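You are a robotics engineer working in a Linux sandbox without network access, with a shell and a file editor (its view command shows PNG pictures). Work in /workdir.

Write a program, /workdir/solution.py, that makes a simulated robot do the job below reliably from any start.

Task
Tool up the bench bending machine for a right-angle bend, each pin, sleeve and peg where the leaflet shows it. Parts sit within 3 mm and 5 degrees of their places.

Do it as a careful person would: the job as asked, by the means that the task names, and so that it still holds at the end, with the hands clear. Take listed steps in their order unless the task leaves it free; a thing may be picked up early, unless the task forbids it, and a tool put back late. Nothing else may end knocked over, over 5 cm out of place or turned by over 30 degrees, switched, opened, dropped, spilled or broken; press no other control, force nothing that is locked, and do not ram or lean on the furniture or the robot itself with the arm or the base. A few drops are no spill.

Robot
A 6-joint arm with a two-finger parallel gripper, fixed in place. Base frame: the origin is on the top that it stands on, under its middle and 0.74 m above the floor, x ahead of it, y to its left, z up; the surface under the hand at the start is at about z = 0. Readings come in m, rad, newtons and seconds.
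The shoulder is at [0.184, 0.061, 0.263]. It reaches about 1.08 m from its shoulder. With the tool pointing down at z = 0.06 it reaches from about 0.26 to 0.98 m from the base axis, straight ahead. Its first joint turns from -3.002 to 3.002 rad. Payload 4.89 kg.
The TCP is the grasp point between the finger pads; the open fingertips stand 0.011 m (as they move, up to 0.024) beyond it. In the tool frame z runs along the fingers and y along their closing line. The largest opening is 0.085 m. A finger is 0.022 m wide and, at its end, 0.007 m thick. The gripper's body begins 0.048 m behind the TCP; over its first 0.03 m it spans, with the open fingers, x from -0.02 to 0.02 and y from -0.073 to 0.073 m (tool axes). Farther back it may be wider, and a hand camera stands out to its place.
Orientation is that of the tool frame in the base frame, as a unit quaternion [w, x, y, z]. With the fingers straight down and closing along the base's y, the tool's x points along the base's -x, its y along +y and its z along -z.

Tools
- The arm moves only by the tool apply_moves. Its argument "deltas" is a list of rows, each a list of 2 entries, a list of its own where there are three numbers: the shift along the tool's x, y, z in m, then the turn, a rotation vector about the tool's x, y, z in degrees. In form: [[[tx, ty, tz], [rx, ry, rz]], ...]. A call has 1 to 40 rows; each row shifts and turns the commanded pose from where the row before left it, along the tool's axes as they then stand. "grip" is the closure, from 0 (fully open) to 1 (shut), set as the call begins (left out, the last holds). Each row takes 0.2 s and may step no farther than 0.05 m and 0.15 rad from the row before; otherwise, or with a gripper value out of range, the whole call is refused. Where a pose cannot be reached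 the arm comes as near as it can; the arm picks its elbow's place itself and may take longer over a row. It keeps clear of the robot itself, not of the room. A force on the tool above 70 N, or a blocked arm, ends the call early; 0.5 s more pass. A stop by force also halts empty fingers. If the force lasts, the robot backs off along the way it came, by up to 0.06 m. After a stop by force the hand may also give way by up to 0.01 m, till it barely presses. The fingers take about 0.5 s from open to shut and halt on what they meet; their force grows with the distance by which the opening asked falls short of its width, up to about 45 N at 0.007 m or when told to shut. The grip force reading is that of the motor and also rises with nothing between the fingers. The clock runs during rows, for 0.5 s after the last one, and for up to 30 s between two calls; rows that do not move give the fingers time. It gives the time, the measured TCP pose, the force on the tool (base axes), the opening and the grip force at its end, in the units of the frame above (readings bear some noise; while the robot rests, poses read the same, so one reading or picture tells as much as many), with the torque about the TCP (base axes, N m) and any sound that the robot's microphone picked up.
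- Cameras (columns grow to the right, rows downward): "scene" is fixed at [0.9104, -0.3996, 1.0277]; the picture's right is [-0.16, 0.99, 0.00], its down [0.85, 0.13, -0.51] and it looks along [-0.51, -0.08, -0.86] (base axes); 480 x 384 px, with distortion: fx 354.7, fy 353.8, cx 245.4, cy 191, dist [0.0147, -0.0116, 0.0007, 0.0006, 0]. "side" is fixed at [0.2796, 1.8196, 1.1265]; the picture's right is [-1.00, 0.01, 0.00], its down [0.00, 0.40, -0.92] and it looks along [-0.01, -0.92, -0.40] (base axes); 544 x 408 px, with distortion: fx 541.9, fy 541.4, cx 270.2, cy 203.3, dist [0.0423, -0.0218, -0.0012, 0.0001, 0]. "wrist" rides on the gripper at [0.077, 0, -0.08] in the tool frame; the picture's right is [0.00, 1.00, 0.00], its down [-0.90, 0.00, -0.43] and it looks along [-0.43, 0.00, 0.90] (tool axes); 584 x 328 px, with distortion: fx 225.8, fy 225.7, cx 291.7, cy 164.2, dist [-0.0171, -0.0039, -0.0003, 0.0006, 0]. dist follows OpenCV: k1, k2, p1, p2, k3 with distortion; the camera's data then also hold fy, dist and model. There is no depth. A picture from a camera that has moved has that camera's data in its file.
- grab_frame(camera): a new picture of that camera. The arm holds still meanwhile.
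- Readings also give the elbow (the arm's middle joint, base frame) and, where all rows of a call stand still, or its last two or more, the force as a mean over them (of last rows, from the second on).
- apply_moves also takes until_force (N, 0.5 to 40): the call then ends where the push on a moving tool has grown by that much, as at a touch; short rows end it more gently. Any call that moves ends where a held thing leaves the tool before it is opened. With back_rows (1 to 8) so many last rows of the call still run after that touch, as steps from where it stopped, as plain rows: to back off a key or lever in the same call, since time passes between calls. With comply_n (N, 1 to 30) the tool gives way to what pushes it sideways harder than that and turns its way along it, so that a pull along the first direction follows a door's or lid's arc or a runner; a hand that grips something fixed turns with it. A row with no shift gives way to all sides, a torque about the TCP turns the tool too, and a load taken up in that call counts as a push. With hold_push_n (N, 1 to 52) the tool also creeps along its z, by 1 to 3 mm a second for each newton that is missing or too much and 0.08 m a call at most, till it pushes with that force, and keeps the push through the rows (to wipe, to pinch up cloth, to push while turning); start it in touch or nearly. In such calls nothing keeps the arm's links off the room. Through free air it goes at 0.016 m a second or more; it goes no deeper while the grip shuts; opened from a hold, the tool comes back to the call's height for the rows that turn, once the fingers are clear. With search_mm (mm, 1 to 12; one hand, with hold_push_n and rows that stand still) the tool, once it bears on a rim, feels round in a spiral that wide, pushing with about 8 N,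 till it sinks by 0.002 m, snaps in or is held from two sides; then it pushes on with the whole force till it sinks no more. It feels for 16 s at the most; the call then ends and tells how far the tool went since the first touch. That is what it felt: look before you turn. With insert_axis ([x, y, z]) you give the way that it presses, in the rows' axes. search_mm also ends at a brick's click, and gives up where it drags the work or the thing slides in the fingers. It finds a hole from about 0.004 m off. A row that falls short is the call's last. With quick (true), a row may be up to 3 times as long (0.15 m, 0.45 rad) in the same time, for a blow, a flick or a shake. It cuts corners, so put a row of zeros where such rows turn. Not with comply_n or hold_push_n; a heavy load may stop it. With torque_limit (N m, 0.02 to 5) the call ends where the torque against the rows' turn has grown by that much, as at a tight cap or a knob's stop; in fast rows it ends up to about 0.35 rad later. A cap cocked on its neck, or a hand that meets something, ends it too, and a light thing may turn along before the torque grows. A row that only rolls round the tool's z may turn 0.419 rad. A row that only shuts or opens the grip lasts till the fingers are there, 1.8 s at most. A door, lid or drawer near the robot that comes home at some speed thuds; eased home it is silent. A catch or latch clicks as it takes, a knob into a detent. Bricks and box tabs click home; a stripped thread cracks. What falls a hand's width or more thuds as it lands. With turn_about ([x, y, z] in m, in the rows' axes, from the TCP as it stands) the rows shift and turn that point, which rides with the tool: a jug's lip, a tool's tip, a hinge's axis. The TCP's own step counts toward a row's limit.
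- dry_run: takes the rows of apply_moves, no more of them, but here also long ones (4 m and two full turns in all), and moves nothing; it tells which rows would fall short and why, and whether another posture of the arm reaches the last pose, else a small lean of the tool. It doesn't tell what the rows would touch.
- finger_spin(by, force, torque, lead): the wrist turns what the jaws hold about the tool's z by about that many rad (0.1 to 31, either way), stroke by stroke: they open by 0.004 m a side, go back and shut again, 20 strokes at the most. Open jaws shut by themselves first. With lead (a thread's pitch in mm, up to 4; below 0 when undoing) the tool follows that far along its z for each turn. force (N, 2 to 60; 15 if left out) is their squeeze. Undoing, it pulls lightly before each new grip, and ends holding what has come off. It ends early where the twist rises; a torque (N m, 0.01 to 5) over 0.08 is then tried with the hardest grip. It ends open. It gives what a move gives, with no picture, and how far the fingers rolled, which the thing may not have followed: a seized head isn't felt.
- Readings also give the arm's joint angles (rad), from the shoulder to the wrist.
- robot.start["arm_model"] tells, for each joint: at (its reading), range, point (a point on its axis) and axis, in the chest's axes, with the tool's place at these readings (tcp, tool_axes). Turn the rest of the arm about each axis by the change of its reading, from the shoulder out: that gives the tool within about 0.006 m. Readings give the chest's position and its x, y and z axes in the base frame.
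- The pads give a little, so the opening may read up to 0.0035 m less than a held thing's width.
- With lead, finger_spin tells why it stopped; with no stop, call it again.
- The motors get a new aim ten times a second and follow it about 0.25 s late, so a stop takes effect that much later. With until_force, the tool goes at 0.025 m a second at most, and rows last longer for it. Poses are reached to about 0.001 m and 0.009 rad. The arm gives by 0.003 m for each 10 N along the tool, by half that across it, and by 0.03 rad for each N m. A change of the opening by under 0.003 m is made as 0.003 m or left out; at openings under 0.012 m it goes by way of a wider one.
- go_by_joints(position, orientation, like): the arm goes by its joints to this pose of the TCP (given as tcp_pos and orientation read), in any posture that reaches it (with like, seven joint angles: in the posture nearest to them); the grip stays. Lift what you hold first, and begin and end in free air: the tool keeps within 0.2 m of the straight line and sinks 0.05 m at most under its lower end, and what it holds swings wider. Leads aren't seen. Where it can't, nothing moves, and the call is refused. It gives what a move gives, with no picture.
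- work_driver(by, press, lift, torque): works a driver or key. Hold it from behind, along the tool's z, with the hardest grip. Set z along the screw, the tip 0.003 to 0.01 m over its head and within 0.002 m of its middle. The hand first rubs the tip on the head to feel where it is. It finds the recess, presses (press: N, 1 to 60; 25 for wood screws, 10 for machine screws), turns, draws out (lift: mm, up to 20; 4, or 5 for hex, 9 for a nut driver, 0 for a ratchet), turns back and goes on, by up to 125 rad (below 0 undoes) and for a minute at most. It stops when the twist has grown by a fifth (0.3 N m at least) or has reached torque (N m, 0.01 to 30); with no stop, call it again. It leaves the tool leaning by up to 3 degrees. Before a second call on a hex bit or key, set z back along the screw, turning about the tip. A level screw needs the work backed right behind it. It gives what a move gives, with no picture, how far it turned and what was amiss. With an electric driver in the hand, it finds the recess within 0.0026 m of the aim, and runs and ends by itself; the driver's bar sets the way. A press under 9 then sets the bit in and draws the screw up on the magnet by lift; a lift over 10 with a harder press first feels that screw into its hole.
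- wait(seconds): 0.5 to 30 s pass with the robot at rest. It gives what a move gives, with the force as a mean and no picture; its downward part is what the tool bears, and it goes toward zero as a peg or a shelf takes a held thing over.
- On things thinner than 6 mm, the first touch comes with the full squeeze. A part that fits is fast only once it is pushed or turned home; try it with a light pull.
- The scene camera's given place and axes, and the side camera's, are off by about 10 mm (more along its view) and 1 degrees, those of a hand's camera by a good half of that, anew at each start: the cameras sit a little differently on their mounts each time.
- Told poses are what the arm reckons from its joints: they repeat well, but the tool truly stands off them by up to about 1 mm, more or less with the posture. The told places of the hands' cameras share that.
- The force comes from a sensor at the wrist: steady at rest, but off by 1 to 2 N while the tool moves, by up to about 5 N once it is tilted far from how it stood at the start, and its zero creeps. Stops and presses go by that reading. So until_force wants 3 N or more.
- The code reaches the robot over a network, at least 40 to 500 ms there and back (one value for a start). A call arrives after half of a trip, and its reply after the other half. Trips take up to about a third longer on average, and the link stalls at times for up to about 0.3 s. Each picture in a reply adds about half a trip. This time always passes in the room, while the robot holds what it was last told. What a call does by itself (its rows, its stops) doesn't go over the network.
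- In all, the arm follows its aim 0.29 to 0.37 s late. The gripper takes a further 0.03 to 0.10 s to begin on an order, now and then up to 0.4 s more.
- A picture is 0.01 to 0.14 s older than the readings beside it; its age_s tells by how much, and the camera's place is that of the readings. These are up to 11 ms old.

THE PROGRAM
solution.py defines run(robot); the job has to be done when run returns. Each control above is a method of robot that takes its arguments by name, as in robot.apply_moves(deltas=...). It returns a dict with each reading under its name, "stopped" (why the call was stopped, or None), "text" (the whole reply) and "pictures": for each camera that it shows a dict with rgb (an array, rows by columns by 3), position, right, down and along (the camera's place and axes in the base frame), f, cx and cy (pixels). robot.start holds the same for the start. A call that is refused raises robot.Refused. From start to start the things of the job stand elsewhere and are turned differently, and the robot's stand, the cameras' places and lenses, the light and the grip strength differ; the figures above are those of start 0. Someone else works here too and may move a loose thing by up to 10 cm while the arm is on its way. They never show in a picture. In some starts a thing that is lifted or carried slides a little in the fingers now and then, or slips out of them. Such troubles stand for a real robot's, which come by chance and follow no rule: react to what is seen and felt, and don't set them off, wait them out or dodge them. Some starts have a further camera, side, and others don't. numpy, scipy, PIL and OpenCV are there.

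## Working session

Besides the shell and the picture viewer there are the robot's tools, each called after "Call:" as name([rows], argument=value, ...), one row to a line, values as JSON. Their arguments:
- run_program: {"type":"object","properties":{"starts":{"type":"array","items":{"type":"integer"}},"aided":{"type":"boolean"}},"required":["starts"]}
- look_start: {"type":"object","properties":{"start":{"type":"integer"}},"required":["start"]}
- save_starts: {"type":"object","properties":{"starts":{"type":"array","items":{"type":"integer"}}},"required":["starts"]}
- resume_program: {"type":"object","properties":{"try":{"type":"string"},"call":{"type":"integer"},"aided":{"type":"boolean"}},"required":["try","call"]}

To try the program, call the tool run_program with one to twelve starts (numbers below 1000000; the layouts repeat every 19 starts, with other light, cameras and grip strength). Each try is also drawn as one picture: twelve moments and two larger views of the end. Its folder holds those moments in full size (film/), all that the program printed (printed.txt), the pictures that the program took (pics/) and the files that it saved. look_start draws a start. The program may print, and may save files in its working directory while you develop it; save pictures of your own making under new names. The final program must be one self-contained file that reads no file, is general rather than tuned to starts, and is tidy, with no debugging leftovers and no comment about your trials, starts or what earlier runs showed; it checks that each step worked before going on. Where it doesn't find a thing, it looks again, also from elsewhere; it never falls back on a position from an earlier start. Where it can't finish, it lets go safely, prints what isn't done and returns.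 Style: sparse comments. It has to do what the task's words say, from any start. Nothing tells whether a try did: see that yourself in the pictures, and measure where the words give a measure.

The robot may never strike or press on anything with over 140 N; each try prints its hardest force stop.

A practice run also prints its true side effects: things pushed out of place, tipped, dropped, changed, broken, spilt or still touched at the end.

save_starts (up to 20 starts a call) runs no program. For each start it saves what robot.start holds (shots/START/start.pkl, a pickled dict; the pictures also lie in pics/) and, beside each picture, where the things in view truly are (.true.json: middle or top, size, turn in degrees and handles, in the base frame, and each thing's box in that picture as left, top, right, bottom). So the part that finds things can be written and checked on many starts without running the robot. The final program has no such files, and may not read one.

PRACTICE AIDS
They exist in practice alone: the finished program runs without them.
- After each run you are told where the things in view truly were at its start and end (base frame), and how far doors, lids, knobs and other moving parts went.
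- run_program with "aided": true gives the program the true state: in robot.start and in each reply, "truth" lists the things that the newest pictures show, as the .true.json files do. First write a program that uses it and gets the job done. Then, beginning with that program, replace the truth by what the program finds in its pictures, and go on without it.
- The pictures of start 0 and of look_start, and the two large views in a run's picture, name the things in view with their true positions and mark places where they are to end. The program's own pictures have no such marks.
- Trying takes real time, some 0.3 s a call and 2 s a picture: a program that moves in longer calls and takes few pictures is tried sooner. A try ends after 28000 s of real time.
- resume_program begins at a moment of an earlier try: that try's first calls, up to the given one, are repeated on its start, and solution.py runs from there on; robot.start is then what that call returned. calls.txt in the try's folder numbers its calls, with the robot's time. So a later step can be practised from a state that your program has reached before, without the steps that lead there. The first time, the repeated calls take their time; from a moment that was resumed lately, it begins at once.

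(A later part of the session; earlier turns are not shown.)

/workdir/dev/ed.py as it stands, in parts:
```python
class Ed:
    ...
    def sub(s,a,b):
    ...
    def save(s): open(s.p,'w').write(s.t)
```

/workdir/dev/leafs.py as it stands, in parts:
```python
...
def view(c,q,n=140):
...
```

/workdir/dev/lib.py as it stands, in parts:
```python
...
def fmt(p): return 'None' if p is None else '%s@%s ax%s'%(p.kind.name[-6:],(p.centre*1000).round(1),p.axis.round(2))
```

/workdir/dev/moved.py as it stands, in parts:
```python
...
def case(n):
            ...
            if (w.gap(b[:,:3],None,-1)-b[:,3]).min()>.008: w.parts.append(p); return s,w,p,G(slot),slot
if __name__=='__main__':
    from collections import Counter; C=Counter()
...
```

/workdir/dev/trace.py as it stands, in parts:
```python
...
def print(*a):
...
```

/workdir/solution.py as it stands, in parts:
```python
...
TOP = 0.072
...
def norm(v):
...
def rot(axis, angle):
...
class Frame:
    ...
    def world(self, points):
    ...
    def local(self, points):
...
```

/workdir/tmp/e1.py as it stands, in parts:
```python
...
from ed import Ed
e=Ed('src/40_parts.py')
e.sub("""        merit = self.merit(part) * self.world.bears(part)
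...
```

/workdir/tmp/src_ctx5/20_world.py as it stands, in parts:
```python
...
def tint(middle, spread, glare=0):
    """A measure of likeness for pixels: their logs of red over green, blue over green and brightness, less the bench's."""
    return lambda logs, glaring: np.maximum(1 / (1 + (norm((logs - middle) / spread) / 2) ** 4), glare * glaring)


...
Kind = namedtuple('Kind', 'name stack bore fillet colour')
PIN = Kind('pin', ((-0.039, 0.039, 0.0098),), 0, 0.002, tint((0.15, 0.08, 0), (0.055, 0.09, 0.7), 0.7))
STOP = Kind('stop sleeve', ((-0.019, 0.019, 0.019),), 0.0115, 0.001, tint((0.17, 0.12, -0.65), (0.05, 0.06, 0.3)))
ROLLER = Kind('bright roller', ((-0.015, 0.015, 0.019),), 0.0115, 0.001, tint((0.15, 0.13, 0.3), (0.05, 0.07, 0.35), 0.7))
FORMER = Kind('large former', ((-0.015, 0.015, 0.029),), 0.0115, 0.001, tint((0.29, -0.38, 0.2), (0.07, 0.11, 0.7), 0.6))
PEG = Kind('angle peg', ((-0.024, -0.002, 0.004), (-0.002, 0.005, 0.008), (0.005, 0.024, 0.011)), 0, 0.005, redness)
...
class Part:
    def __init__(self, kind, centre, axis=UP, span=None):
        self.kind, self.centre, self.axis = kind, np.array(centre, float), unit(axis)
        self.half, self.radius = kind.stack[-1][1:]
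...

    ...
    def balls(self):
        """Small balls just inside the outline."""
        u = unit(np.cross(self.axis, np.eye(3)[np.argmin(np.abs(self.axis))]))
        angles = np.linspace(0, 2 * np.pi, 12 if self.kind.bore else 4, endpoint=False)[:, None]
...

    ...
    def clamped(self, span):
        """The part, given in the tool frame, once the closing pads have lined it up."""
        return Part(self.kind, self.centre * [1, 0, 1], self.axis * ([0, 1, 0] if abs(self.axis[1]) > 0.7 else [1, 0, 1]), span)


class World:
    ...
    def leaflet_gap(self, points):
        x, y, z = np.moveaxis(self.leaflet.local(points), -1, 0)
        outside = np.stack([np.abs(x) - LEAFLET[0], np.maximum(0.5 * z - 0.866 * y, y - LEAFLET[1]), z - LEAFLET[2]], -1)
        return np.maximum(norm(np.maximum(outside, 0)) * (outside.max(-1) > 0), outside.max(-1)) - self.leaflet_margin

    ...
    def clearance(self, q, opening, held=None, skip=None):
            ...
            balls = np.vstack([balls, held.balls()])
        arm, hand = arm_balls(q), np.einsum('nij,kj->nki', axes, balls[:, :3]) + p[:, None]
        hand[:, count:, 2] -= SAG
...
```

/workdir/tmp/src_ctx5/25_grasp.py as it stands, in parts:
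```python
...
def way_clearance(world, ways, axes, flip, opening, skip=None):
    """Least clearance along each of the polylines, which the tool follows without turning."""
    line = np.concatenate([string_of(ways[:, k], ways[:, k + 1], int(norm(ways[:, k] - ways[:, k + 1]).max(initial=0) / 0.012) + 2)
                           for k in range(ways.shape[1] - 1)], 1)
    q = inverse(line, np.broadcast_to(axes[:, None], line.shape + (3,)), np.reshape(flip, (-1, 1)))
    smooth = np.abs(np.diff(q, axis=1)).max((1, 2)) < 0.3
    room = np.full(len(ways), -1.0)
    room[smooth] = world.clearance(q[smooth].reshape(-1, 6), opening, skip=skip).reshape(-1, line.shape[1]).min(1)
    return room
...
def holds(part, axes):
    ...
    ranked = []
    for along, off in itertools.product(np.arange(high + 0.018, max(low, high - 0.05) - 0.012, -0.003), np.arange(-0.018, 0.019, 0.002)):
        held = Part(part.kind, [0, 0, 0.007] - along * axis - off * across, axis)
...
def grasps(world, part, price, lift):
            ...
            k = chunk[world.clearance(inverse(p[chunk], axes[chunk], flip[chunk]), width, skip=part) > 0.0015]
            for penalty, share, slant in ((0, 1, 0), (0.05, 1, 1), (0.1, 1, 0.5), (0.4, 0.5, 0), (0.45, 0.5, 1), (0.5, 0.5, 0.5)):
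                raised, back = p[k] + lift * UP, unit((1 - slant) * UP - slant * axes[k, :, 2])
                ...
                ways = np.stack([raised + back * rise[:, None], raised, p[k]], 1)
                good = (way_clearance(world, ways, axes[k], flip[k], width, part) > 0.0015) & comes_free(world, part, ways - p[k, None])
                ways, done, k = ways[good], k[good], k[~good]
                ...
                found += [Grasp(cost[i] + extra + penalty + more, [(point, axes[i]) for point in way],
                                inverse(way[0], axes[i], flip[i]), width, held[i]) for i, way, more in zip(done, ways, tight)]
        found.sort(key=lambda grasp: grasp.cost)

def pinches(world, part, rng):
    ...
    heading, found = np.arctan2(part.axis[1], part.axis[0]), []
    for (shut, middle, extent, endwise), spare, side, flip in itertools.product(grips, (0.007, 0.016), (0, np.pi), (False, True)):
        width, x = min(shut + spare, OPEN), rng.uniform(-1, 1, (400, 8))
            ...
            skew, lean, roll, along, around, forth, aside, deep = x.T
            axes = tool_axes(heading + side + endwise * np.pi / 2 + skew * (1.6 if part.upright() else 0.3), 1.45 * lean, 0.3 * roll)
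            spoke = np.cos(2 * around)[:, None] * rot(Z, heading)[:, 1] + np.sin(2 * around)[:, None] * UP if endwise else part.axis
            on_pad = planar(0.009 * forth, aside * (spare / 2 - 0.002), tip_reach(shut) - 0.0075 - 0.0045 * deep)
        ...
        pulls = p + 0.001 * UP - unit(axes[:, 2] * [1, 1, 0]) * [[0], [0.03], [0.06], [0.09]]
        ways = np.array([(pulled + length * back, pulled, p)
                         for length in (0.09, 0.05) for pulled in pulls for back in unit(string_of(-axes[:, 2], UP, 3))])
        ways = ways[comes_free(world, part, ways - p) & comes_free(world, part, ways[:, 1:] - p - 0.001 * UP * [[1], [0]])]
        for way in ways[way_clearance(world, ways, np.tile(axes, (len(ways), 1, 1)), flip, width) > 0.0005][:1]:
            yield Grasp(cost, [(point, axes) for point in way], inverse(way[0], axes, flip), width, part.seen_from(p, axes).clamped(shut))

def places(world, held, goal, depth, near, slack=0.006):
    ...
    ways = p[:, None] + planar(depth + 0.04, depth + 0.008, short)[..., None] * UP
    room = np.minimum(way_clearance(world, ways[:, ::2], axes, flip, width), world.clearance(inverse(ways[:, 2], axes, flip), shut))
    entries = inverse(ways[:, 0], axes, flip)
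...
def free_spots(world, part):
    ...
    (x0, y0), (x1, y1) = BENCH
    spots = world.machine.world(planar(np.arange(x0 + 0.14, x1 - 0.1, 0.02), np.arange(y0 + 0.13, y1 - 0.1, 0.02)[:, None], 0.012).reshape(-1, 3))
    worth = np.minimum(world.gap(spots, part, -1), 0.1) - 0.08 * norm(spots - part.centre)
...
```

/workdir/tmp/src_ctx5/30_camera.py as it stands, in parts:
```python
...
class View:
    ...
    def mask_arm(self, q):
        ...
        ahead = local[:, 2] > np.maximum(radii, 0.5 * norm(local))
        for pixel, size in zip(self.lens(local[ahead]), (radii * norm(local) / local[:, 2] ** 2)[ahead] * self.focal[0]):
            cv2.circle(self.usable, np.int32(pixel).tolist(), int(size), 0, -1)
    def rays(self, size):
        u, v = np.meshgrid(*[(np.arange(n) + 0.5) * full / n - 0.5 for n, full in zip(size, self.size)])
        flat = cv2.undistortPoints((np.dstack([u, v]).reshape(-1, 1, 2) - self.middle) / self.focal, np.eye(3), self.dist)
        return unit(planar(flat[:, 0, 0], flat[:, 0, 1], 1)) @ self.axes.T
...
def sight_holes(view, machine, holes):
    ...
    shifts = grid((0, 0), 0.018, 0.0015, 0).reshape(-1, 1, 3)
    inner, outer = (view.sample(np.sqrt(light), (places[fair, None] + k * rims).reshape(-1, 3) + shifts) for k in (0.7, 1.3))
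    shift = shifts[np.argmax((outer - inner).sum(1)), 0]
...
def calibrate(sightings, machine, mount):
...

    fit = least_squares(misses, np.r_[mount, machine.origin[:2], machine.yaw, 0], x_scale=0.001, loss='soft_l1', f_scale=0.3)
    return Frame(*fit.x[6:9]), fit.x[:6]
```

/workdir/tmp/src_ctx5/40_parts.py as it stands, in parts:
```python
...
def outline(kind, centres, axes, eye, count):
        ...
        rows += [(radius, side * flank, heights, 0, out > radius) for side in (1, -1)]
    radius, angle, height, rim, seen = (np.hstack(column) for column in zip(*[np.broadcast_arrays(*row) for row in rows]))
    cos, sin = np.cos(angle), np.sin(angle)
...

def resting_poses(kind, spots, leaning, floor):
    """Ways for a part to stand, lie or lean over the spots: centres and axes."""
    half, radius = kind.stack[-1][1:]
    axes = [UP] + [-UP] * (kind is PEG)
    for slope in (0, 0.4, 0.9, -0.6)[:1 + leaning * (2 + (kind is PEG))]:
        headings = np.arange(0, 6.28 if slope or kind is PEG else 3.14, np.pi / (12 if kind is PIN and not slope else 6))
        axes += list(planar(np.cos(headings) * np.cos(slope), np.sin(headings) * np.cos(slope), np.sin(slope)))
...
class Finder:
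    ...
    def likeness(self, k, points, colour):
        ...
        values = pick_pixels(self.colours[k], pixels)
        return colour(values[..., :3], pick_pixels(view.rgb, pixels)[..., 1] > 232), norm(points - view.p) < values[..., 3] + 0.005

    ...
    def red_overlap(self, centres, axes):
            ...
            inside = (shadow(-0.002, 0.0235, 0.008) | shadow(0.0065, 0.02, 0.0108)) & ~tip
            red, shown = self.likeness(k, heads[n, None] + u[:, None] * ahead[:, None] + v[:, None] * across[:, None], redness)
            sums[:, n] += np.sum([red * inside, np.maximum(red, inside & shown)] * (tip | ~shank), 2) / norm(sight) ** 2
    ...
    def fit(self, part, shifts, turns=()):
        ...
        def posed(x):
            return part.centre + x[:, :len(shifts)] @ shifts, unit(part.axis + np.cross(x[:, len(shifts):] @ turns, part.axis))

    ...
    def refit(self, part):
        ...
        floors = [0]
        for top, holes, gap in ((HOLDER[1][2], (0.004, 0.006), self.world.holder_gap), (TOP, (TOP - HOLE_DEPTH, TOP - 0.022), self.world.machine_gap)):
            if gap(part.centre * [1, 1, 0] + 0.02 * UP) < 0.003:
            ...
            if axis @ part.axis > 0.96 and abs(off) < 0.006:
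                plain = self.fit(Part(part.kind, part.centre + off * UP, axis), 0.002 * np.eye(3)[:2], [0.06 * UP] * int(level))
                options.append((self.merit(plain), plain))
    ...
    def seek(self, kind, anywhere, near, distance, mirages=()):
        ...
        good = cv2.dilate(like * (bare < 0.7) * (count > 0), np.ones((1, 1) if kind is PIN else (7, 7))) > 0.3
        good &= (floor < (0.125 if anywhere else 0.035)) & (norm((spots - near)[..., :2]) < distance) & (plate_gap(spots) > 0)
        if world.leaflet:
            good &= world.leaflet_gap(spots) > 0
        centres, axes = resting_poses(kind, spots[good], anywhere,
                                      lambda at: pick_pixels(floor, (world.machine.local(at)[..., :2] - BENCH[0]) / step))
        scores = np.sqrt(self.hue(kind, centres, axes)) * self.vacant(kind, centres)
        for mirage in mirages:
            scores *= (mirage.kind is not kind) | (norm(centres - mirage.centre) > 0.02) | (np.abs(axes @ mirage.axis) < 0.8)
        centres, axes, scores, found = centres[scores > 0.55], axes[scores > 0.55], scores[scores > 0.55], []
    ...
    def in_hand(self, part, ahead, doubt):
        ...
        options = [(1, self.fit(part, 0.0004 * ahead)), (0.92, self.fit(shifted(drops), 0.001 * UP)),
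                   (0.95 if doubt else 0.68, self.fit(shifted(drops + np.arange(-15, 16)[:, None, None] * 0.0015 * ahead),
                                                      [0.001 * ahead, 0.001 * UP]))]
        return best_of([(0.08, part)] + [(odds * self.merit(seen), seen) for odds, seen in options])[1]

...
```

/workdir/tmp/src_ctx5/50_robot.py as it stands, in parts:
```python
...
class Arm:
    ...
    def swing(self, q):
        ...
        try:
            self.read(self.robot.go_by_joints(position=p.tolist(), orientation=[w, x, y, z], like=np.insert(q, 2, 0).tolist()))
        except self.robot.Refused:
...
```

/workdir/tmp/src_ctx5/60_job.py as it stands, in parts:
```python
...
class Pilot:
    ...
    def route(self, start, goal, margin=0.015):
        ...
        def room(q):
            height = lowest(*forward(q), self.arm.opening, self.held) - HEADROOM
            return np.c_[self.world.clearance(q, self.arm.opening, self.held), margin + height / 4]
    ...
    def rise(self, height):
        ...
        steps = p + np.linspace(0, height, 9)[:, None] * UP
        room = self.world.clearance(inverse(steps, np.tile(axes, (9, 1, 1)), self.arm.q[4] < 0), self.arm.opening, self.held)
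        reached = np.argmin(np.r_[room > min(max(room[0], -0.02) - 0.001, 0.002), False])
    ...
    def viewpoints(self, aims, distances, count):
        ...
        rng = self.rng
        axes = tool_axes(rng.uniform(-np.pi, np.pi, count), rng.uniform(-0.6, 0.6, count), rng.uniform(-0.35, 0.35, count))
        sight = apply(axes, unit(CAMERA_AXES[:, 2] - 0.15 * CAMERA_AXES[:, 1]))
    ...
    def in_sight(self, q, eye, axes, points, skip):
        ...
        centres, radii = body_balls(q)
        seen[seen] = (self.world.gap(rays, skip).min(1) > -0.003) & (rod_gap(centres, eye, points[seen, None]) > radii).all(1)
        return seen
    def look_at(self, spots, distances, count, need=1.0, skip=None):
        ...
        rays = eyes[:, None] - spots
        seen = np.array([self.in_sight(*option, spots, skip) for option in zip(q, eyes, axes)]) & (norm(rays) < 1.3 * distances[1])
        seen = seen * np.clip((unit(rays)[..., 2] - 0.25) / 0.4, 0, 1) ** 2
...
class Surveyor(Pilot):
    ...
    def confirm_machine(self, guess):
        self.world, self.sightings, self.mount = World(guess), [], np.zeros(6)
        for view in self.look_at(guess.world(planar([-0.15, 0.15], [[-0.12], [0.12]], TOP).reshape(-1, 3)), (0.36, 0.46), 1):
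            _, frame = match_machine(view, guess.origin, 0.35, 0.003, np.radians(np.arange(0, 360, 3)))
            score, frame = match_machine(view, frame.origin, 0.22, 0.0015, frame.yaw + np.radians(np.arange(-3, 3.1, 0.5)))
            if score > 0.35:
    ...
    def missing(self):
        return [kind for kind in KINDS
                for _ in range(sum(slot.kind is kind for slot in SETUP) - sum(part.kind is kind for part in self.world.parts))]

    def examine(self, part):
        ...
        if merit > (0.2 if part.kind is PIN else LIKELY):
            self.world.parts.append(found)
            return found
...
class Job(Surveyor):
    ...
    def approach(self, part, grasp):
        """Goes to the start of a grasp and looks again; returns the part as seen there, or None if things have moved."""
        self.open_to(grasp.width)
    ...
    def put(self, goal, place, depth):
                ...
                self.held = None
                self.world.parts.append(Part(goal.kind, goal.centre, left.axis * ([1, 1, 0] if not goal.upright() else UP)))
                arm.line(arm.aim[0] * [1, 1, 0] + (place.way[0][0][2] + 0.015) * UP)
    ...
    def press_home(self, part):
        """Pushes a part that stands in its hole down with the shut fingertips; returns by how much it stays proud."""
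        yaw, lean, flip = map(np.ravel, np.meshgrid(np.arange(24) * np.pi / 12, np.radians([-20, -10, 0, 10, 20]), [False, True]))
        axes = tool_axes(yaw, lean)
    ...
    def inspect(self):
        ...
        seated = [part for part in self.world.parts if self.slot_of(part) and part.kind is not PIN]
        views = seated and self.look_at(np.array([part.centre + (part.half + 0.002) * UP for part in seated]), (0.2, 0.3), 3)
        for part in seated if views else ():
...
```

```bash
cd /workdir && export OMP_NUM_THREADS=1 OPENBLAS_NUM_THREADS=1 && (timeout 550 python3 dev/moved.py "range(0,200)" > tmp/mv1.txt & timeout 550 python3 dev/moved.py "range(200,400)" > tmp/mv2.txt; wait; cat tmp/mv1.txt tmp/mv2.txt)
```

```text
0 16 roller@[  34.6 -195.3   15. ] ax[0. 0. 1.] plate -21
16 10 sleeve@[  60.4 -206.9   19. ] ax[0. 0. 1.] plate -9
59 14 roller@[-203.5 -285.7   15. ] ax[0. 0. 1.] plate 105
109 10 sleeve@[  70.8 -160.3   19. ] ax[0. 0. 1.] plate -56
121 5 roller@[  79.  -146.9   15. ] ax[0. 0. 1.] plate -69
[('direct', 176), ('stuck', 5), ('via', 19)]
225 16 roller@[ -50.1 -205.8   15. ] ax[0. 0. 1.] plate -10
240 16 roller@[ -25.1 -209.5   15. ] ax[0. 0. 1.] plate -6
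247 5 former@[-168.1 -230.6   15. ] ax[0. 0. 1.] plate 46
264 10 sleeve@[  80.5 -187.6   19. ] ax[0. 0. 1.] plate -28
269 10 sleeve@[ 115.2 -136.    19. ] ax[0. 0. 1.] plate -36
288 4 former@[ -54.  -212.8   15. ] ax[0. 0. 1.] plate -3
312 0 sleeve@[ -27.4 -185.3   19. ] ax[0. 0. 1.] plate -31
320 5 former@[-104.4 -221.7   15. ] ax[0. 0. 1.] plate 6
325 0 sleeve@[ -37.1 -188.4   19. ] ax[0. 0. 1.] plate -28
345 5 roller@[  34.8 -179.1   15. ] ax[0. 0. 1.] plate -37
[('direct', 175), ('stuck', 10), ('via', 15)]
```

```bash
cd /workdir && export OMP_NUM_THREADS=1 OPENBLAS_NUM_THREADS=1 && cat > tmp/diag.py <<'E'
import sys
src=open('/workdir/dev/moved.py').read().split("if __name__")[0]; exec(src)
def parts_room(w,q,opening,skip):
    p,axes=forward(q); balls=hand_balls(opening)
    arm,hand=arm_balls(q),np.einsum('nij,kj->nki',axes,balls[:,:3])+p[:,None]
    kn=arm[:,21]+0.02*unit(arm[:,21]-arm[:,11])
    return np.c_[(w.gap(hand,skip)-balls[:,3]).min(1),(w.gap(arm[:,11:])-ARM_RADII[11:]-.01).min(1),w.gap(kn)-KNUCKLE,self_gap(q,arm,hand,balls[:,3])]
for n in eval(sys.argv[1]):
    s,w,part,goal,slot=case(n); rng=np.random.default_rng(0); shut=2*part.radius; width=min(shut+.007,OPEN)
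    out=[]
    for rollmax in (0.3,0.8):
      best=(-1,)
      for flip in (False,True):
        x=rng.uniform(-1,1,(6000,6))
        for spread in (.3,.2,.15,.1,.1,.05,.05,.02,.02,0):
            yaw,lean,roll,along,forth,deep=x.T
            axes=tool_axes(3.5*yaw,1.6*lean,rollmax*roll)
            p=part.centre+((part.half-.003)*along)[:,None]*UP-apply(axes,planar(.009*forth,0,tip_reach(shut)-.0075-.0045*deep))
            q=inverse(p,axes,flip); ok=~np.isnan(q[:,0])
            if not ok.any(): break
            R=parts_room(w,q[ok],width,None); x=x[ok]; r=R.min(1); k=np.argsort(-r)[:30]
            if r[k[0]]>best[0]: best=(r[k[0]],flip,np.degrees(x[k[0],:3]*[3.5,1.6,rollmax]).round(),(R[k[0]]*1000).round(1),q[ok][k[0]].round(2))
            x=np.clip(np.repeat(x[k],20,0)+rng.normal(0,spread,(len(k)*20,6))*[.3,1,1,1,1,1],-1,1)
      print(n,fmt(part),rollmax,*best[1:],flush=True)
E
(timeout 550 python3 tmp/diag.py "[0,16,59,109,121,225,240]" > tmp/o1 & timeout 550 python3 tmp/diag.py "[247,264,269,288,312,320,325,345]" > tmp/o2; wait; cat tmp/o1 tmp/o2)
```

```text
0 roller@[  34.6 -195.3   15. ] ax[0. 0. 1.] 0.3 False [-69. -59. -17.] [-4.4 20.  70.8 -3.5] [-1.94  0.59  2.27  1.83  1.91 -0.38]
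0 roller@[  34.6 -195.3   15. ] ax[0. 0. 1.] 0.8 False [-69. -62. -22.] [-3.6 -2.2 54.3 -3.3] [-1.99  0.65  2.24  1.8   1.89 -0.36]
16 sleeve@[  60.4 -206.9   19. ] ax[0. 0. 1.] 0.3 False [-91. -39.  10.] [ 3.3  6.1 85.5  6.7] [-1.82  0.38  2.47  2.22  1.89 -0.19]
16 sleeve@[  60.4 -206.9   19. ] ax[0. 0. 1.] 0.8 False [-94. -38.  12.] [ 3.2  3.8 84.1  7.7] [-1.82  0.38  2.46  2.22  1.89 -0.15]
59 roller@[-203.5 -285.7   15. ] ax[0. 0. 1.] 0.3 True [-37. -63.  16.] [3.1 9.9 3.3 4.4] [-2.09  0.84  2.01  0.05 -2.65  1.32]
59 roller@[-203.5 -285.7   15. ] ax[0. 0. 1.] 0.8 False [-14. -63. -21.] [2.8 8.7 3.6 6.7] [-2.06  0.78  2.3   2.73  2.68 -1.36]
109 sleeve@[  70.8 -160.3   19. ] ax[0. 0. 1.] 0.3 False [-98. -49.  16.] [-11.6 -11.3  47.1  14.2] [-1.79  0.53  2.46  2.15  1.91 -0.06]
109 sleeve@[  70.8 -160.3   19. ] ax[0. 0. 1.] 0.8 False [-91. -49.   5.] [-11.3 -11.2  45.   -3.8] [-1.87  0.52  2.47  2.17  1.86 -0.19]
121 roller@[  79.  -146.9   15. ] ax[0. 0. 1.] 0.3 False [ -1. -73.  -6.] [-7.7 30.3 -7.4 -7.5] [-1.01  0.75  2.49  2.11  2.41 -0.37]
121 roller@[  79.  -146.9   15. ] ax[0. 0. 1.] 0.8 False [  5. -72. -14.] [-8.  30.8 -8.1 -7.1] [-1.03  0.74  2.48  2.09  2.39 -0.41]
225 roller@[ -50.1 -205.8   15. ] ax[0. 0. 1.] 0.3 False [-61. -59.  -0.] [-3.  17.4 52.7 -7.9] [-1.91  0.61  2.34  2.1   2.26 -0.52]
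225 roller@[ -50.1 -205.8   15. ] ax[0. 0. 1.] 0.8 False [-72. -60.  12.] [-0.6 14.2 49.  -8. ] [-1.88  0.62  2.35  2.12  2.3  -0.4 ]
240 roller@[ -25.1 -209.5   15. ] ax[0. 0. 1.] 0.3 False [-65. -53.   4.] [ 0.9 34.8 52.3  0.8] [-1.86  0.57  2.39  2.21  2.19 -0.5 ]
240 roller@[ -25.1 -209.5   15. ] ax[0. 0. 1.] 0.8 False [-79. -50.  20.] [ 0.2 43.1 50.2  0.2] [-1.82  0.54  2.43  2.27  2.23 -0.36]
247 former@[-168.1 -230.6   15. ] ax[0. 0. 1.] 0.3 False [129. -75. -16.] [-0.1 33.2  0.5 -0.3] [2.71 0.72 2.48 1.97 0.85 0.16]
247 former@[-168.1 -230.6   15. ] ax[0. 0. 1.] 0.8 False [158. -64. -45.] [ 0.1 43.3 -1.7 -1.6] [ 2.69  0.69  2.54  2.08  0.84 -0.04]
264 sleeve@[  80.5 -187.6   19. ] ax[0. 0. 1.] 0.3 False [-91. -43.  17.] [-2.5 -1.1 69.6 37.4] [-1.68  0.46  2.45  2.18  1.93 -0.07]
264 sleeve@[  80.5 -187.6   19. ] ax[0. 0. 1.] 0.8 False [-96. -42.  25.] [-3.  -3.1 68.1 49.7] [-1.62  0.48  2.43  2.16  1.98  0.04]
269 sleeve@[ 115.2 -136.    19. ] ax[0. 0. 1.] 0.3 False [ -4. -59.  -6.] [ 0.1 14.1 24.3  6.4] [-0.99  0.59  2.55  2.29  2.23 -0.55]
269 sleeve@[ 115.2 -136.    19. ] ax[0. 0. 1.] 0.8 False [ -5. -59.  -4.] [ 0.  13.7 23.   5.9] [-0.99  0.6   2.56  2.31  2.24 -0.54]
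288 former@[ -54.  -212.8   15. ] ax[0. 0. 1.] 0.3 False [-69. -63.  -0.] [  3.5   1.7 115.7   1.5] [-1.96  0.66  2.24  1.93  2.22 -0.4 ]
288 former@[ -54.  -212.8   15. ] ax[0. 0. 1.] 0.8 False [-79. -61.  11.] [ 2.9  6.3 63.6  1.8] [-1.94  0.65  2.27  1.99  2.24 -0.33]
312 sleeve@[ -27.4 -185.3   19. ] ax[0. 0. 1.] 0.3 False [-39. -59. -11.] [-15.2  -0.   14.7 -15.4] [-1.79  0.66  2.44  2.29  2.3  -0.68]
312 sleeve@[ -27.4 -185.3   19. ] ax[0. 0. 1.] 0.8 False [-81. -60.  38.] [-14.4  -6.2  10.7 -14.6] [-1.67  0.66  2.47  2.24  2.45 -0.21]
320 former@[-104.4 -221.7   15. ] ax[0. 0. 1.] 0.3 False [-104.  -70.   17.] [  0.9 -10.    7.5 -10. ] [-2.15  0.77  2.03  1.65  2.19 -0.15]
320 former@[-104.4 -221.7   15. ] ax[0. 0. 1.] 0.8 True [ 65.  21. -35.] [-1.7 36.8 -1.5 -0.9] [-2.13  0.79  2.   -0.64 -2.21 -0.14]
325 sleeve@[ -37.1 -188.4   19. ] ax[0. 0. 1.] 0.3 False [-30. -58. -17.] [-16.4  -1.9   9.5 -16.4] [-1.8   0.68  2.45  2.33  2.33 -0.78]
325 sleeve@[ -37.1 -188.4   19. ] ax[0. 0. 1.] 0.8 False [-73. -61.  33.] [-16.   -7.4   1.1 -16. ] [-1.68  0.68  2.5   2.33  2.5  -0.32]
345 roller@[  34.8 -179.1   15. ] ax[0. 0. 1.] 0.3 False [-88. -59.   3.] [ 0.1 13.3 60.3  2.2] [-1.92  0.6   2.32  1.95  1.94 -0.21]
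345 roller@[  34.8 -179.1   15. ] ax[0. 0. 1.] 0.8 False [-85. -59.  -0.] [-0.2  9.9 55.2  0.4] [-1.93  0.61  2.33  1.95  1.94 -0.24]
```

```bash
cd /workdir && cp solution.py tmp/before_wrap.py && cat > tmp/wrap.py <<'E'
import sys; sys.path.insert(0,'/workdir/dev')
from ed import Ed
def brk(e, before, after, indent=None):
    """Break the line between `before` and `after`, aligning with the innermost open bracket."""
    a=before+' '+after if indent is None else before+after
    assert e.t.count(a)==1,(e.t.count(a),a)
    i=e.t.index(a)+len(before); start=e.t.rfind('\n',0,i)+1; line=e.t[start:i]
    st=[]
    for k,c in enumerate(line):
        if c in '([{': st.append(k)
        elif c in ')]}' and st: st.pop()
    col=st[-1]+1 if indent is None else len(line)-len(line.lstrip())+indent
    e.sub(a,before+'\n'+' '*col+after)

e=Ed('src/20_world.py')
e.sub('"""A measure of likeness for pixels: their logs of red over green, blue over green and brightness, less the bench\'s."""',
      '"""Likeness of pixels by their logs of red over green, blue over green and brightness, less the bench\'s."""')
for a in ["tint((0.15, 0.08, 0),","tint((0.17, 0.12, -0.65),","tint((0.15, 0.13, 0.3),","tint((0.29, -0.38, 0.2),"]:
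    brk(e,"0.002," if '0.08, 0)' in a else "0.001,",a)
brk(e,"return Part(self.kind, self.centre * [1, 0, 1],","self.axis")
brk(e,"y - LEAFLET[1]),","z - LEAFLET[2]")
e.save()

e=Ed('src/25_grasp.py')
e.sub("""    line = np.concatenate([string_of(ways[:, k], ways[:, k + 1], int(norm(ways[:, k] - ways[:, k + 1]).max(initial=0) / 0.012) + 2)
                           for k""","""    line = np.concatenate([
        string_of(ways[:, k], ways[:, k + 1], int(norm(ways[:, k] - ways[:, k + 1]).max(initial=0) / 0.012) + 2)
        for k""")
brk(e,"- 0.012, -0.003),","np.arange(-0.018")
brk(e,"(0.1, 1, 0.5),","(0.4, 0.5, 0)")
e.sub("good = (way_clearance(world, ways, axes[k], flip[k], width, part) > 0.0015) & comes_free(world, part, ways - p[k, None])",
      "good = ((way_clearance(world, ways, axes[k], flip[k], width, part) > 0.0015)\n                        & comes_free(world, part, ways - p[k, None]))")
e.sub("width, held[i]) for i, way, more","width, held[i])\n                          for i, way, more")
brk(e,"spare, side, flip in itertools.product(","grips, (0.007",8)
brk(e,"if part.upright() else 0.3),","1.45 * lean")
e.sub("spoke = np.cos(2 * around)[:, None] * rot(Z, heading)[:, 1] + np.sin(2 * around)[:, None] * UP if endwise else part.axis",
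      "spoke = (np.cos(2 * around)[:, None] * rot(Z, heading)[:, 1] + np.sin(2 * around)[:, None] * UP\n                     if endwise else part.axis)")
e.sub("""pulled, p)
                         for length in (0.09, 0.05) for pulled in pulls for back""","""pulled, p) for length in (0.09, 0.05) for pulled in pulls
                         for back""")
brk(e,"comes_free(world, part, ways - p)","& comes_free(world, part, ways[:, 1:]")
brk(e,"inverse(way[0], axes, flip), width,","part.seen_from")
brk(e,"ways[:, ::2], axes, flip, width),","world.clearance")
brk(e,"x1 - 0.1, 0.02),","np.arange(y0 + 0.13")
e.save()

e=Ed('src/30_camera.py')
brk(e,"zip(self.lens(local[ahead]),","(radii")
brk(e,"- self.middle) / self.focal,","np.eye(3)")
brk(e,".reshape(-1, 3) + shifts)","for k in (0.7")
brk(e,"machine.yaw, 0],","x_scale")
e.save()

e=Ed('src/40_parts.py')
brk(e,"(np.hstack(column)","for column in")
brk(e,"is PEG else 3.14,","np.pi /")
e.sub("return colour(values[..., :3], pick_pixels(view.rgb, pixels)[..., 1] > 232), norm(points - view.p) < values[..., 3] + 0.005",
      "return (colour(values[..., :3], pick_pixels(view.rgb, pixels)[..., 1] > 232),\n                norm(points - view.p) < values[..., 3] + 0.005)")
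brk(e,"red, shown = self.likeness(","k, heads",4)
e.sub("return part.centre + x[:, :len(shifts)] @ shifts, unit(part.axis + np.cross(x[:, len(shifts):] @ turns, part.axis))",
      "return (part.centre + x[:, :len(shifts)] @ shifts,\n                    unit(part.axis + np.cross(x[:, len(shifts):] @ turns, part.axis)))")
brk(e,"self.world.holder_gap),","(TOP, (TOP")
brk(e,"part.centre + off * UP, axis),","0.002 *")
e.sub("good &= (floor < (0.125 if anywhere else 0.035)) & (norm((spots - near)[..., :2]) < distance) & (plate_gap(spots) > 0)",
      "good &= ((floor < (0.125 if anywhere else 0.035)) & (norm((spots - near)[..., :2]) < distance)\n                 & (plate_gap(spots) > 0))")
e.sub("""resting_poses(kind, spots[good], anywhere,
                                      lambda at""","""resting_poses(
            kind, spots[good], anywhere,
            lambda at""")
e.sub("scores *= (mirage.kind is not kind) | (norm(centres - mirage.centre) > 0.02) | (np.abs(axes @ mirage.axis) < 0.8)",
      "scores *= ((mirage.kind is not kind) | (norm(centres - mirage.centre) > 0.02)\n                       | (np.abs(axes @ mirage.axis) < 0.8))")
e.sub("""(0.95 if doubt else 0.68, self.fit(shifted(drops + np.arange(-15, 16)[:, None, None] * 0.0015 * ahead),
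                                                      [0.001""","""(0.95 if doubt else 0.68,
                    self.fit(shifted(drops + np.arange(-15, 16)[:, None, None] * 0.0015 * ahead),
                             [0.001""")
e.save()

e=Ed('src/50_robot.py')
brk(e,"orientation=[w, x, y, z],","like=")
e.save()

e=Ed('src/60_job.py')
brk(e,"(9, 1, 1)), self.arm.q[4] < 0),","self.arm.opening")
brk(e,"rng.uniform(-0.6, 0.6, count),","rng.uniform(-0.35")
e.sub("seen[seen] = (self.world.gap(rays, skip).min(1) > -0.003) & (rod_gap(centres, eye, points[seen, None]) > radii).all(1)",
      "seen[seen] = ((self.world.gap(rays, skip).min(1) > -0.003)\n                      & (rod_gap(centres, eye, points[seen, None]) > radii).all(1))")
e.sub("seen = np.array([self.in_sight(*option, spots, skip) for option in zip(q, eyes, axes)]) & (norm(rays) < 1.3 * distances[1])",
      "seen = (np.array([self.in_sight(*option, spots, skip) for option in zip(q, eyes, axes)])\n                & (norm(rays) < 1.3 * distances[1]))")
brk(e,"TOP).reshape(-1, 3)),","(0.36, 0.46), 1)")
brk(e,"0.22, 0.0015,","frame.yaw +")
brk(e,"sum(slot.kind is kind for slot in SETUP)","- sum(part")
e.sub('"""Goes to the start of a grasp and looks again; returns the part as seen there, or None if things have moved."""',
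      '"""Goes to the start of a grasp and returns the part as seen from there, or None if things have moved."""')
brk(e,"self.world.parts.append(","Part(goal.kind, goal.centre, left",4)
brk(e,"map(np.ravel, np.meshgrid(","np.arange(24)",4)
brk(e,"views = seated and self.look_at(","np.array([part.centre",4)
e.save()
E
python3 tmp/wrap.py && dev/build.sh && awk 'length>120{print FILENAME":"FNR": "$0}' src/*.py; python3 - <<'E'
import ast
def d(p):
    t=ast.parse(open(p).read())
    for n in ast.walk(t):
        if isinstance(n,(ast.FunctionDef,ast.ClassDef,ast.Module)) and ast.get_docstring(n): n.body[0].value.value=''
    return ast.dump(t)
print('same code:',d('/workdir/solution.py')==d('/workdir/tmp/before_wrap.py'))
E
diff tmp/before_wrap.py solution.py | grep '^>' | head -130; grep -n "open(\|truth\|pickle\|imwrite\|print(" solution.py
```

```text
1864 solution.py
same code: True
>     """Likeness of pixels by their logs of red over green, blue over green and brightness, less the bench's."""
> PIN = Kind('pin', ((-0.039, 0.039, 0.0098),), 0, 0.002,
>            tint((0.15, 0.08, 0), (0.055, 0.09, 0.7), 0.7))
> STOP = Kind('stop sleeve', ((-0.019, 0.019, 0.019),), 0.0115, 0.001,
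>             tint((0.17, 0.12, -0.65), (0.05, 0.06, 0.3)))
> ROLLER = Kind('bright roller', ((-0.015, 0.015, 0.019),), 0.0115, 0.001,
>               tint((0.15, 0.13, 0.3), (0.05, 0.07, 0.35), 0.7))
> FORMER = Kind('large former', ((-0.015, 0.015, 0.029),), 0.0115, 0.001,
>               tint((0.29, -0.38, 0.2), (0.07, 0.11, 0.7), 0.6))
>         return Part(self.kind, self.centre * [1, 0, 1],
>                     self.axis * ([0, 1, 0] if abs(self.axis[1]) > 0.7 else [1, 0, 1]), span)
>         outside = np.stack([np.abs(x) - LEAFLET[0], np.maximum(0.5 * z - 0.866 * y, y - LEAFLET[1]),
>                             z - LEAFLET[2]], -1)
>     line = np.concatenate([
>         string_of(ways[:, k], ways[:, k + 1], int(norm(ways[:, k] - ways[:, k + 1]).max(initial=0) / 0.012) + 2)
>         for k in range(ways.shape[1] - 1)], 1)
>     for along, off in itertools.product(np.arange(high + 0.018, max(low, high - 0.05) - 0.012, -0.003),
>                                         np.arange(-0.018, 0.019, 0.002)):
>             for penalty, share, slant in ((0, 1, 0), (0.05, 1, 1), (0.1, 1, 0.5),
>                                           (0.4, 0.5, 0), (0.45, 0.5, 1), (0.5, 0.5, 0.5)):
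>                 good = ((way_clearance(world, ways, axes[k], flip[k], width, part) > 0.0015)
>                         & comes_free(world, part, ways - p[k, None]))
>                                 inverse(way[0], axes[i], flip[i]), width, held[i])
>                           for i, way, more in zip(done, ways, tight)]
>     for (shut, middle, extent, endwise), spare, side, flip in itertools.product(
>             grips, (0.007, 0.016), (0, np.pi), (False, True)):
>             axes = tool_axes(heading + side + endwise * np.pi / 2 + skew * (1.6 if part.upright() else 0.3),
>                              1.45 * lean, 0.3 * roll)
>             spoke = (np.cos(2 * around)[:, None] * rot(Z, heading)[:, 1] + np.sin(2 * around)[:, None] * UP
>                      if endwise else part.axis)
>         ways = np.array([(pulled + length * back, pulled, p) for length in (0.09, 0.05) for pulled in pulls
>                          for back in unit(string_of(-axes[:, 2], UP, 3))])
>         ways = ways[comes_free(world, part, ways - p)
>                     & comes_free(world, part, ways[:, 1:] - p - 0.001 * UP * [[1], [0]])]
>             yield Grasp(cost, [(point, axes) for point in way], inverse(way[0], axes, flip), width,
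>                         part.seen_from(p, axes).clamped(shut))
>     room = np.minimum(way_clearance(world, ways[:, ::2], axes, flip, width),
>                       world.clearance(inverse(ways[:, 2], axes, flip), shut))
>     spots = world.machine.world(planar(np.arange(x0 + 0.14, x1 - 0.1, 0.02),
>                                        np.arange(y0 + 0.13, y1 - 0.1, 0.02)[:, None], 0.012).reshape(-1, 3))
>         for pixel, size in zip(self.lens(local[ahead]),
>                                (radii * norm(local) / local[:, 2] ** 2)[ahead] * self.focal[0]):
>         flat = cv2.undistortPoints((np.dstack([u, v]).reshape(-1, 1, 2) - self.middle) / self.focal,
>                                    np.eye(3), self.dist)
>     inner, outer = (view.sample(np.sqrt(light), (places[fair, None] + k * rims).reshape(-1, 3) + shifts)
>                     for k in (0.7, 1.3))
>     fit = least_squares(misses, np.r_[mount, machine.origin[:2], machine.yaw, 0],
>                         x_scale=0.001, loss='soft_l1', f_scale=0.3)
>     radius, angle, height, rim, seen = (np.hstack(column)
>                                         for column in zip(*[np.broadcast_arrays(*row) for row in rows]))
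>         headings = np.arange(0, 6.28 if slope or kind is PEG else 3.14,
>                              np.pi / (12 if kind is PIN and not slope else 6))
>         return (colour(values[..., :3], pick_pixels(view.rgb, pixels)[..., 1] > 232),
>                 norm(points - view.p) < values[..., 3] + 0.005)
>             red, shown = self.likeness(
>                 k, heads[n, None] + u[:, None] * ahead[:, None] + v[:, None] * across[:, None], redness)
>             return (part.centre + x[:, :len(shifts)] @ shifts,
>                     unit(part.axis + np.cross(x[:, len(shifts):] @ turns, part.axis)))
>         for top, holes, gap in ((HOLDER[1][2], (0.004, 0.006), self.world.holder_gap),
>                                 (TOP, (TOP - HOLE_DEPTH, TOP - 0.022), self.world.machine_gap)):
>                 plain = self.fit(Part(part.kind, part.centre + off * UP, axis),
>                                  0.002 * np.eye(3)[:2], [0.06 * UP] * int(level))
>         good &= ((floor < (0.125 if anywhere else 0.035)) & (norm((spots - near)[..., :2]) < distance)
>                  & (plate_gap(spots) > 0))
>         centres, axes = resting_poses(
>             kind, spots[good], anywhere,
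>             lambda at: pick_pixels(floor, (world.machine.local(at)[..., :2] - BENCH[0]) / step))
>             scores *= ((mirage.kind is not kind) | (norm(centres - mirage.centre) > 0.02)
>                        | (np.abs(axes @ mirage.axis) < 0.8))
>                    (0.95 if doubt else 0.68,
>                     self.fit(shifted(drops + np.arange(-15, 16)[:, None, None] * 0.0015 * ahead),
>                              [0.001 * ahead, 0.001 * UP]))]
>             self.read(self.robot.go_by_joints(position=p.tolist(), orientation=[w, x, y, z],
>                                               like=np.insert(q, 2, 0).tolist()))
>         room = self.world.clearance(inverse(steps, np.tile(axes, (9, 1, 1)), self.arm.q[4] < 0),
>                                     self.arm.opening, self.held)
>         axes = tool_axes(rng.uniform(-np.pi, np.pi, count), rng.uniform(-0.6, 0.6, count),
>                          rng.uniform(-0.35, 0.35, count))
>         seen[seen] = ((self.world.gap(rays, skip).min(1) > -0.003)
>                       & (rod_gap(centres, eye, points[seen, None]) > radii).all(1))
>         seen = (np.array([self.in_sight(*option, spots, skip) for option in zip(q, eyes, axes)])
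>                 & (norm(rays) < 1.3 * distances[1]))
>         for view in self.look_at(guess.world(planar([-0.15, 0.15], [[-0.12], [0.12]], TOP).reshape(-1, 3)),
>                                  (0.36, 0.46), 1):
>             score, frame = match_machine(view, frame.origin, 0.22, 0.0015,
>                                          frame.yaw + np.radians(np.arange(-3, 3.1, 0.5)))
>                 for _ in range(sum(slot.kind is kind for slot in SETUP)
>                                - sum(part.kind is kind for part in self.world.parts))]
>         """Goes to the start of a grasp and returns the part as seen from there, or None if things have moved."""
>                 self.world.parts.append(
>                     Part(goal.kind, goal.centre, left.axis * ([1, 1, 0] if not goal.upright() else UP)))
>         yaw, lean, flip = map(np.ravel, np.meshgrid(
>             np.arange(24) * np.pi / 12, np.radians([-20, -10, 0, 10, 20]), [False, True]))
>         views = seated and self.look_at(
>             np.array([part.centre + (part.half + 0.002) * UP for part in seated]), (0.2, 0.3), 3)
1799:                    print('Putting a part down: %s' % trouble)
1831:                print('The %s %s: %s' % (slot.kind.name, slot.name, trouble))
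1862:            print('Stopped: %s' % trouble)
1864:        print('Not done: %s %s' % (slot.kind.name, slot.name))
```

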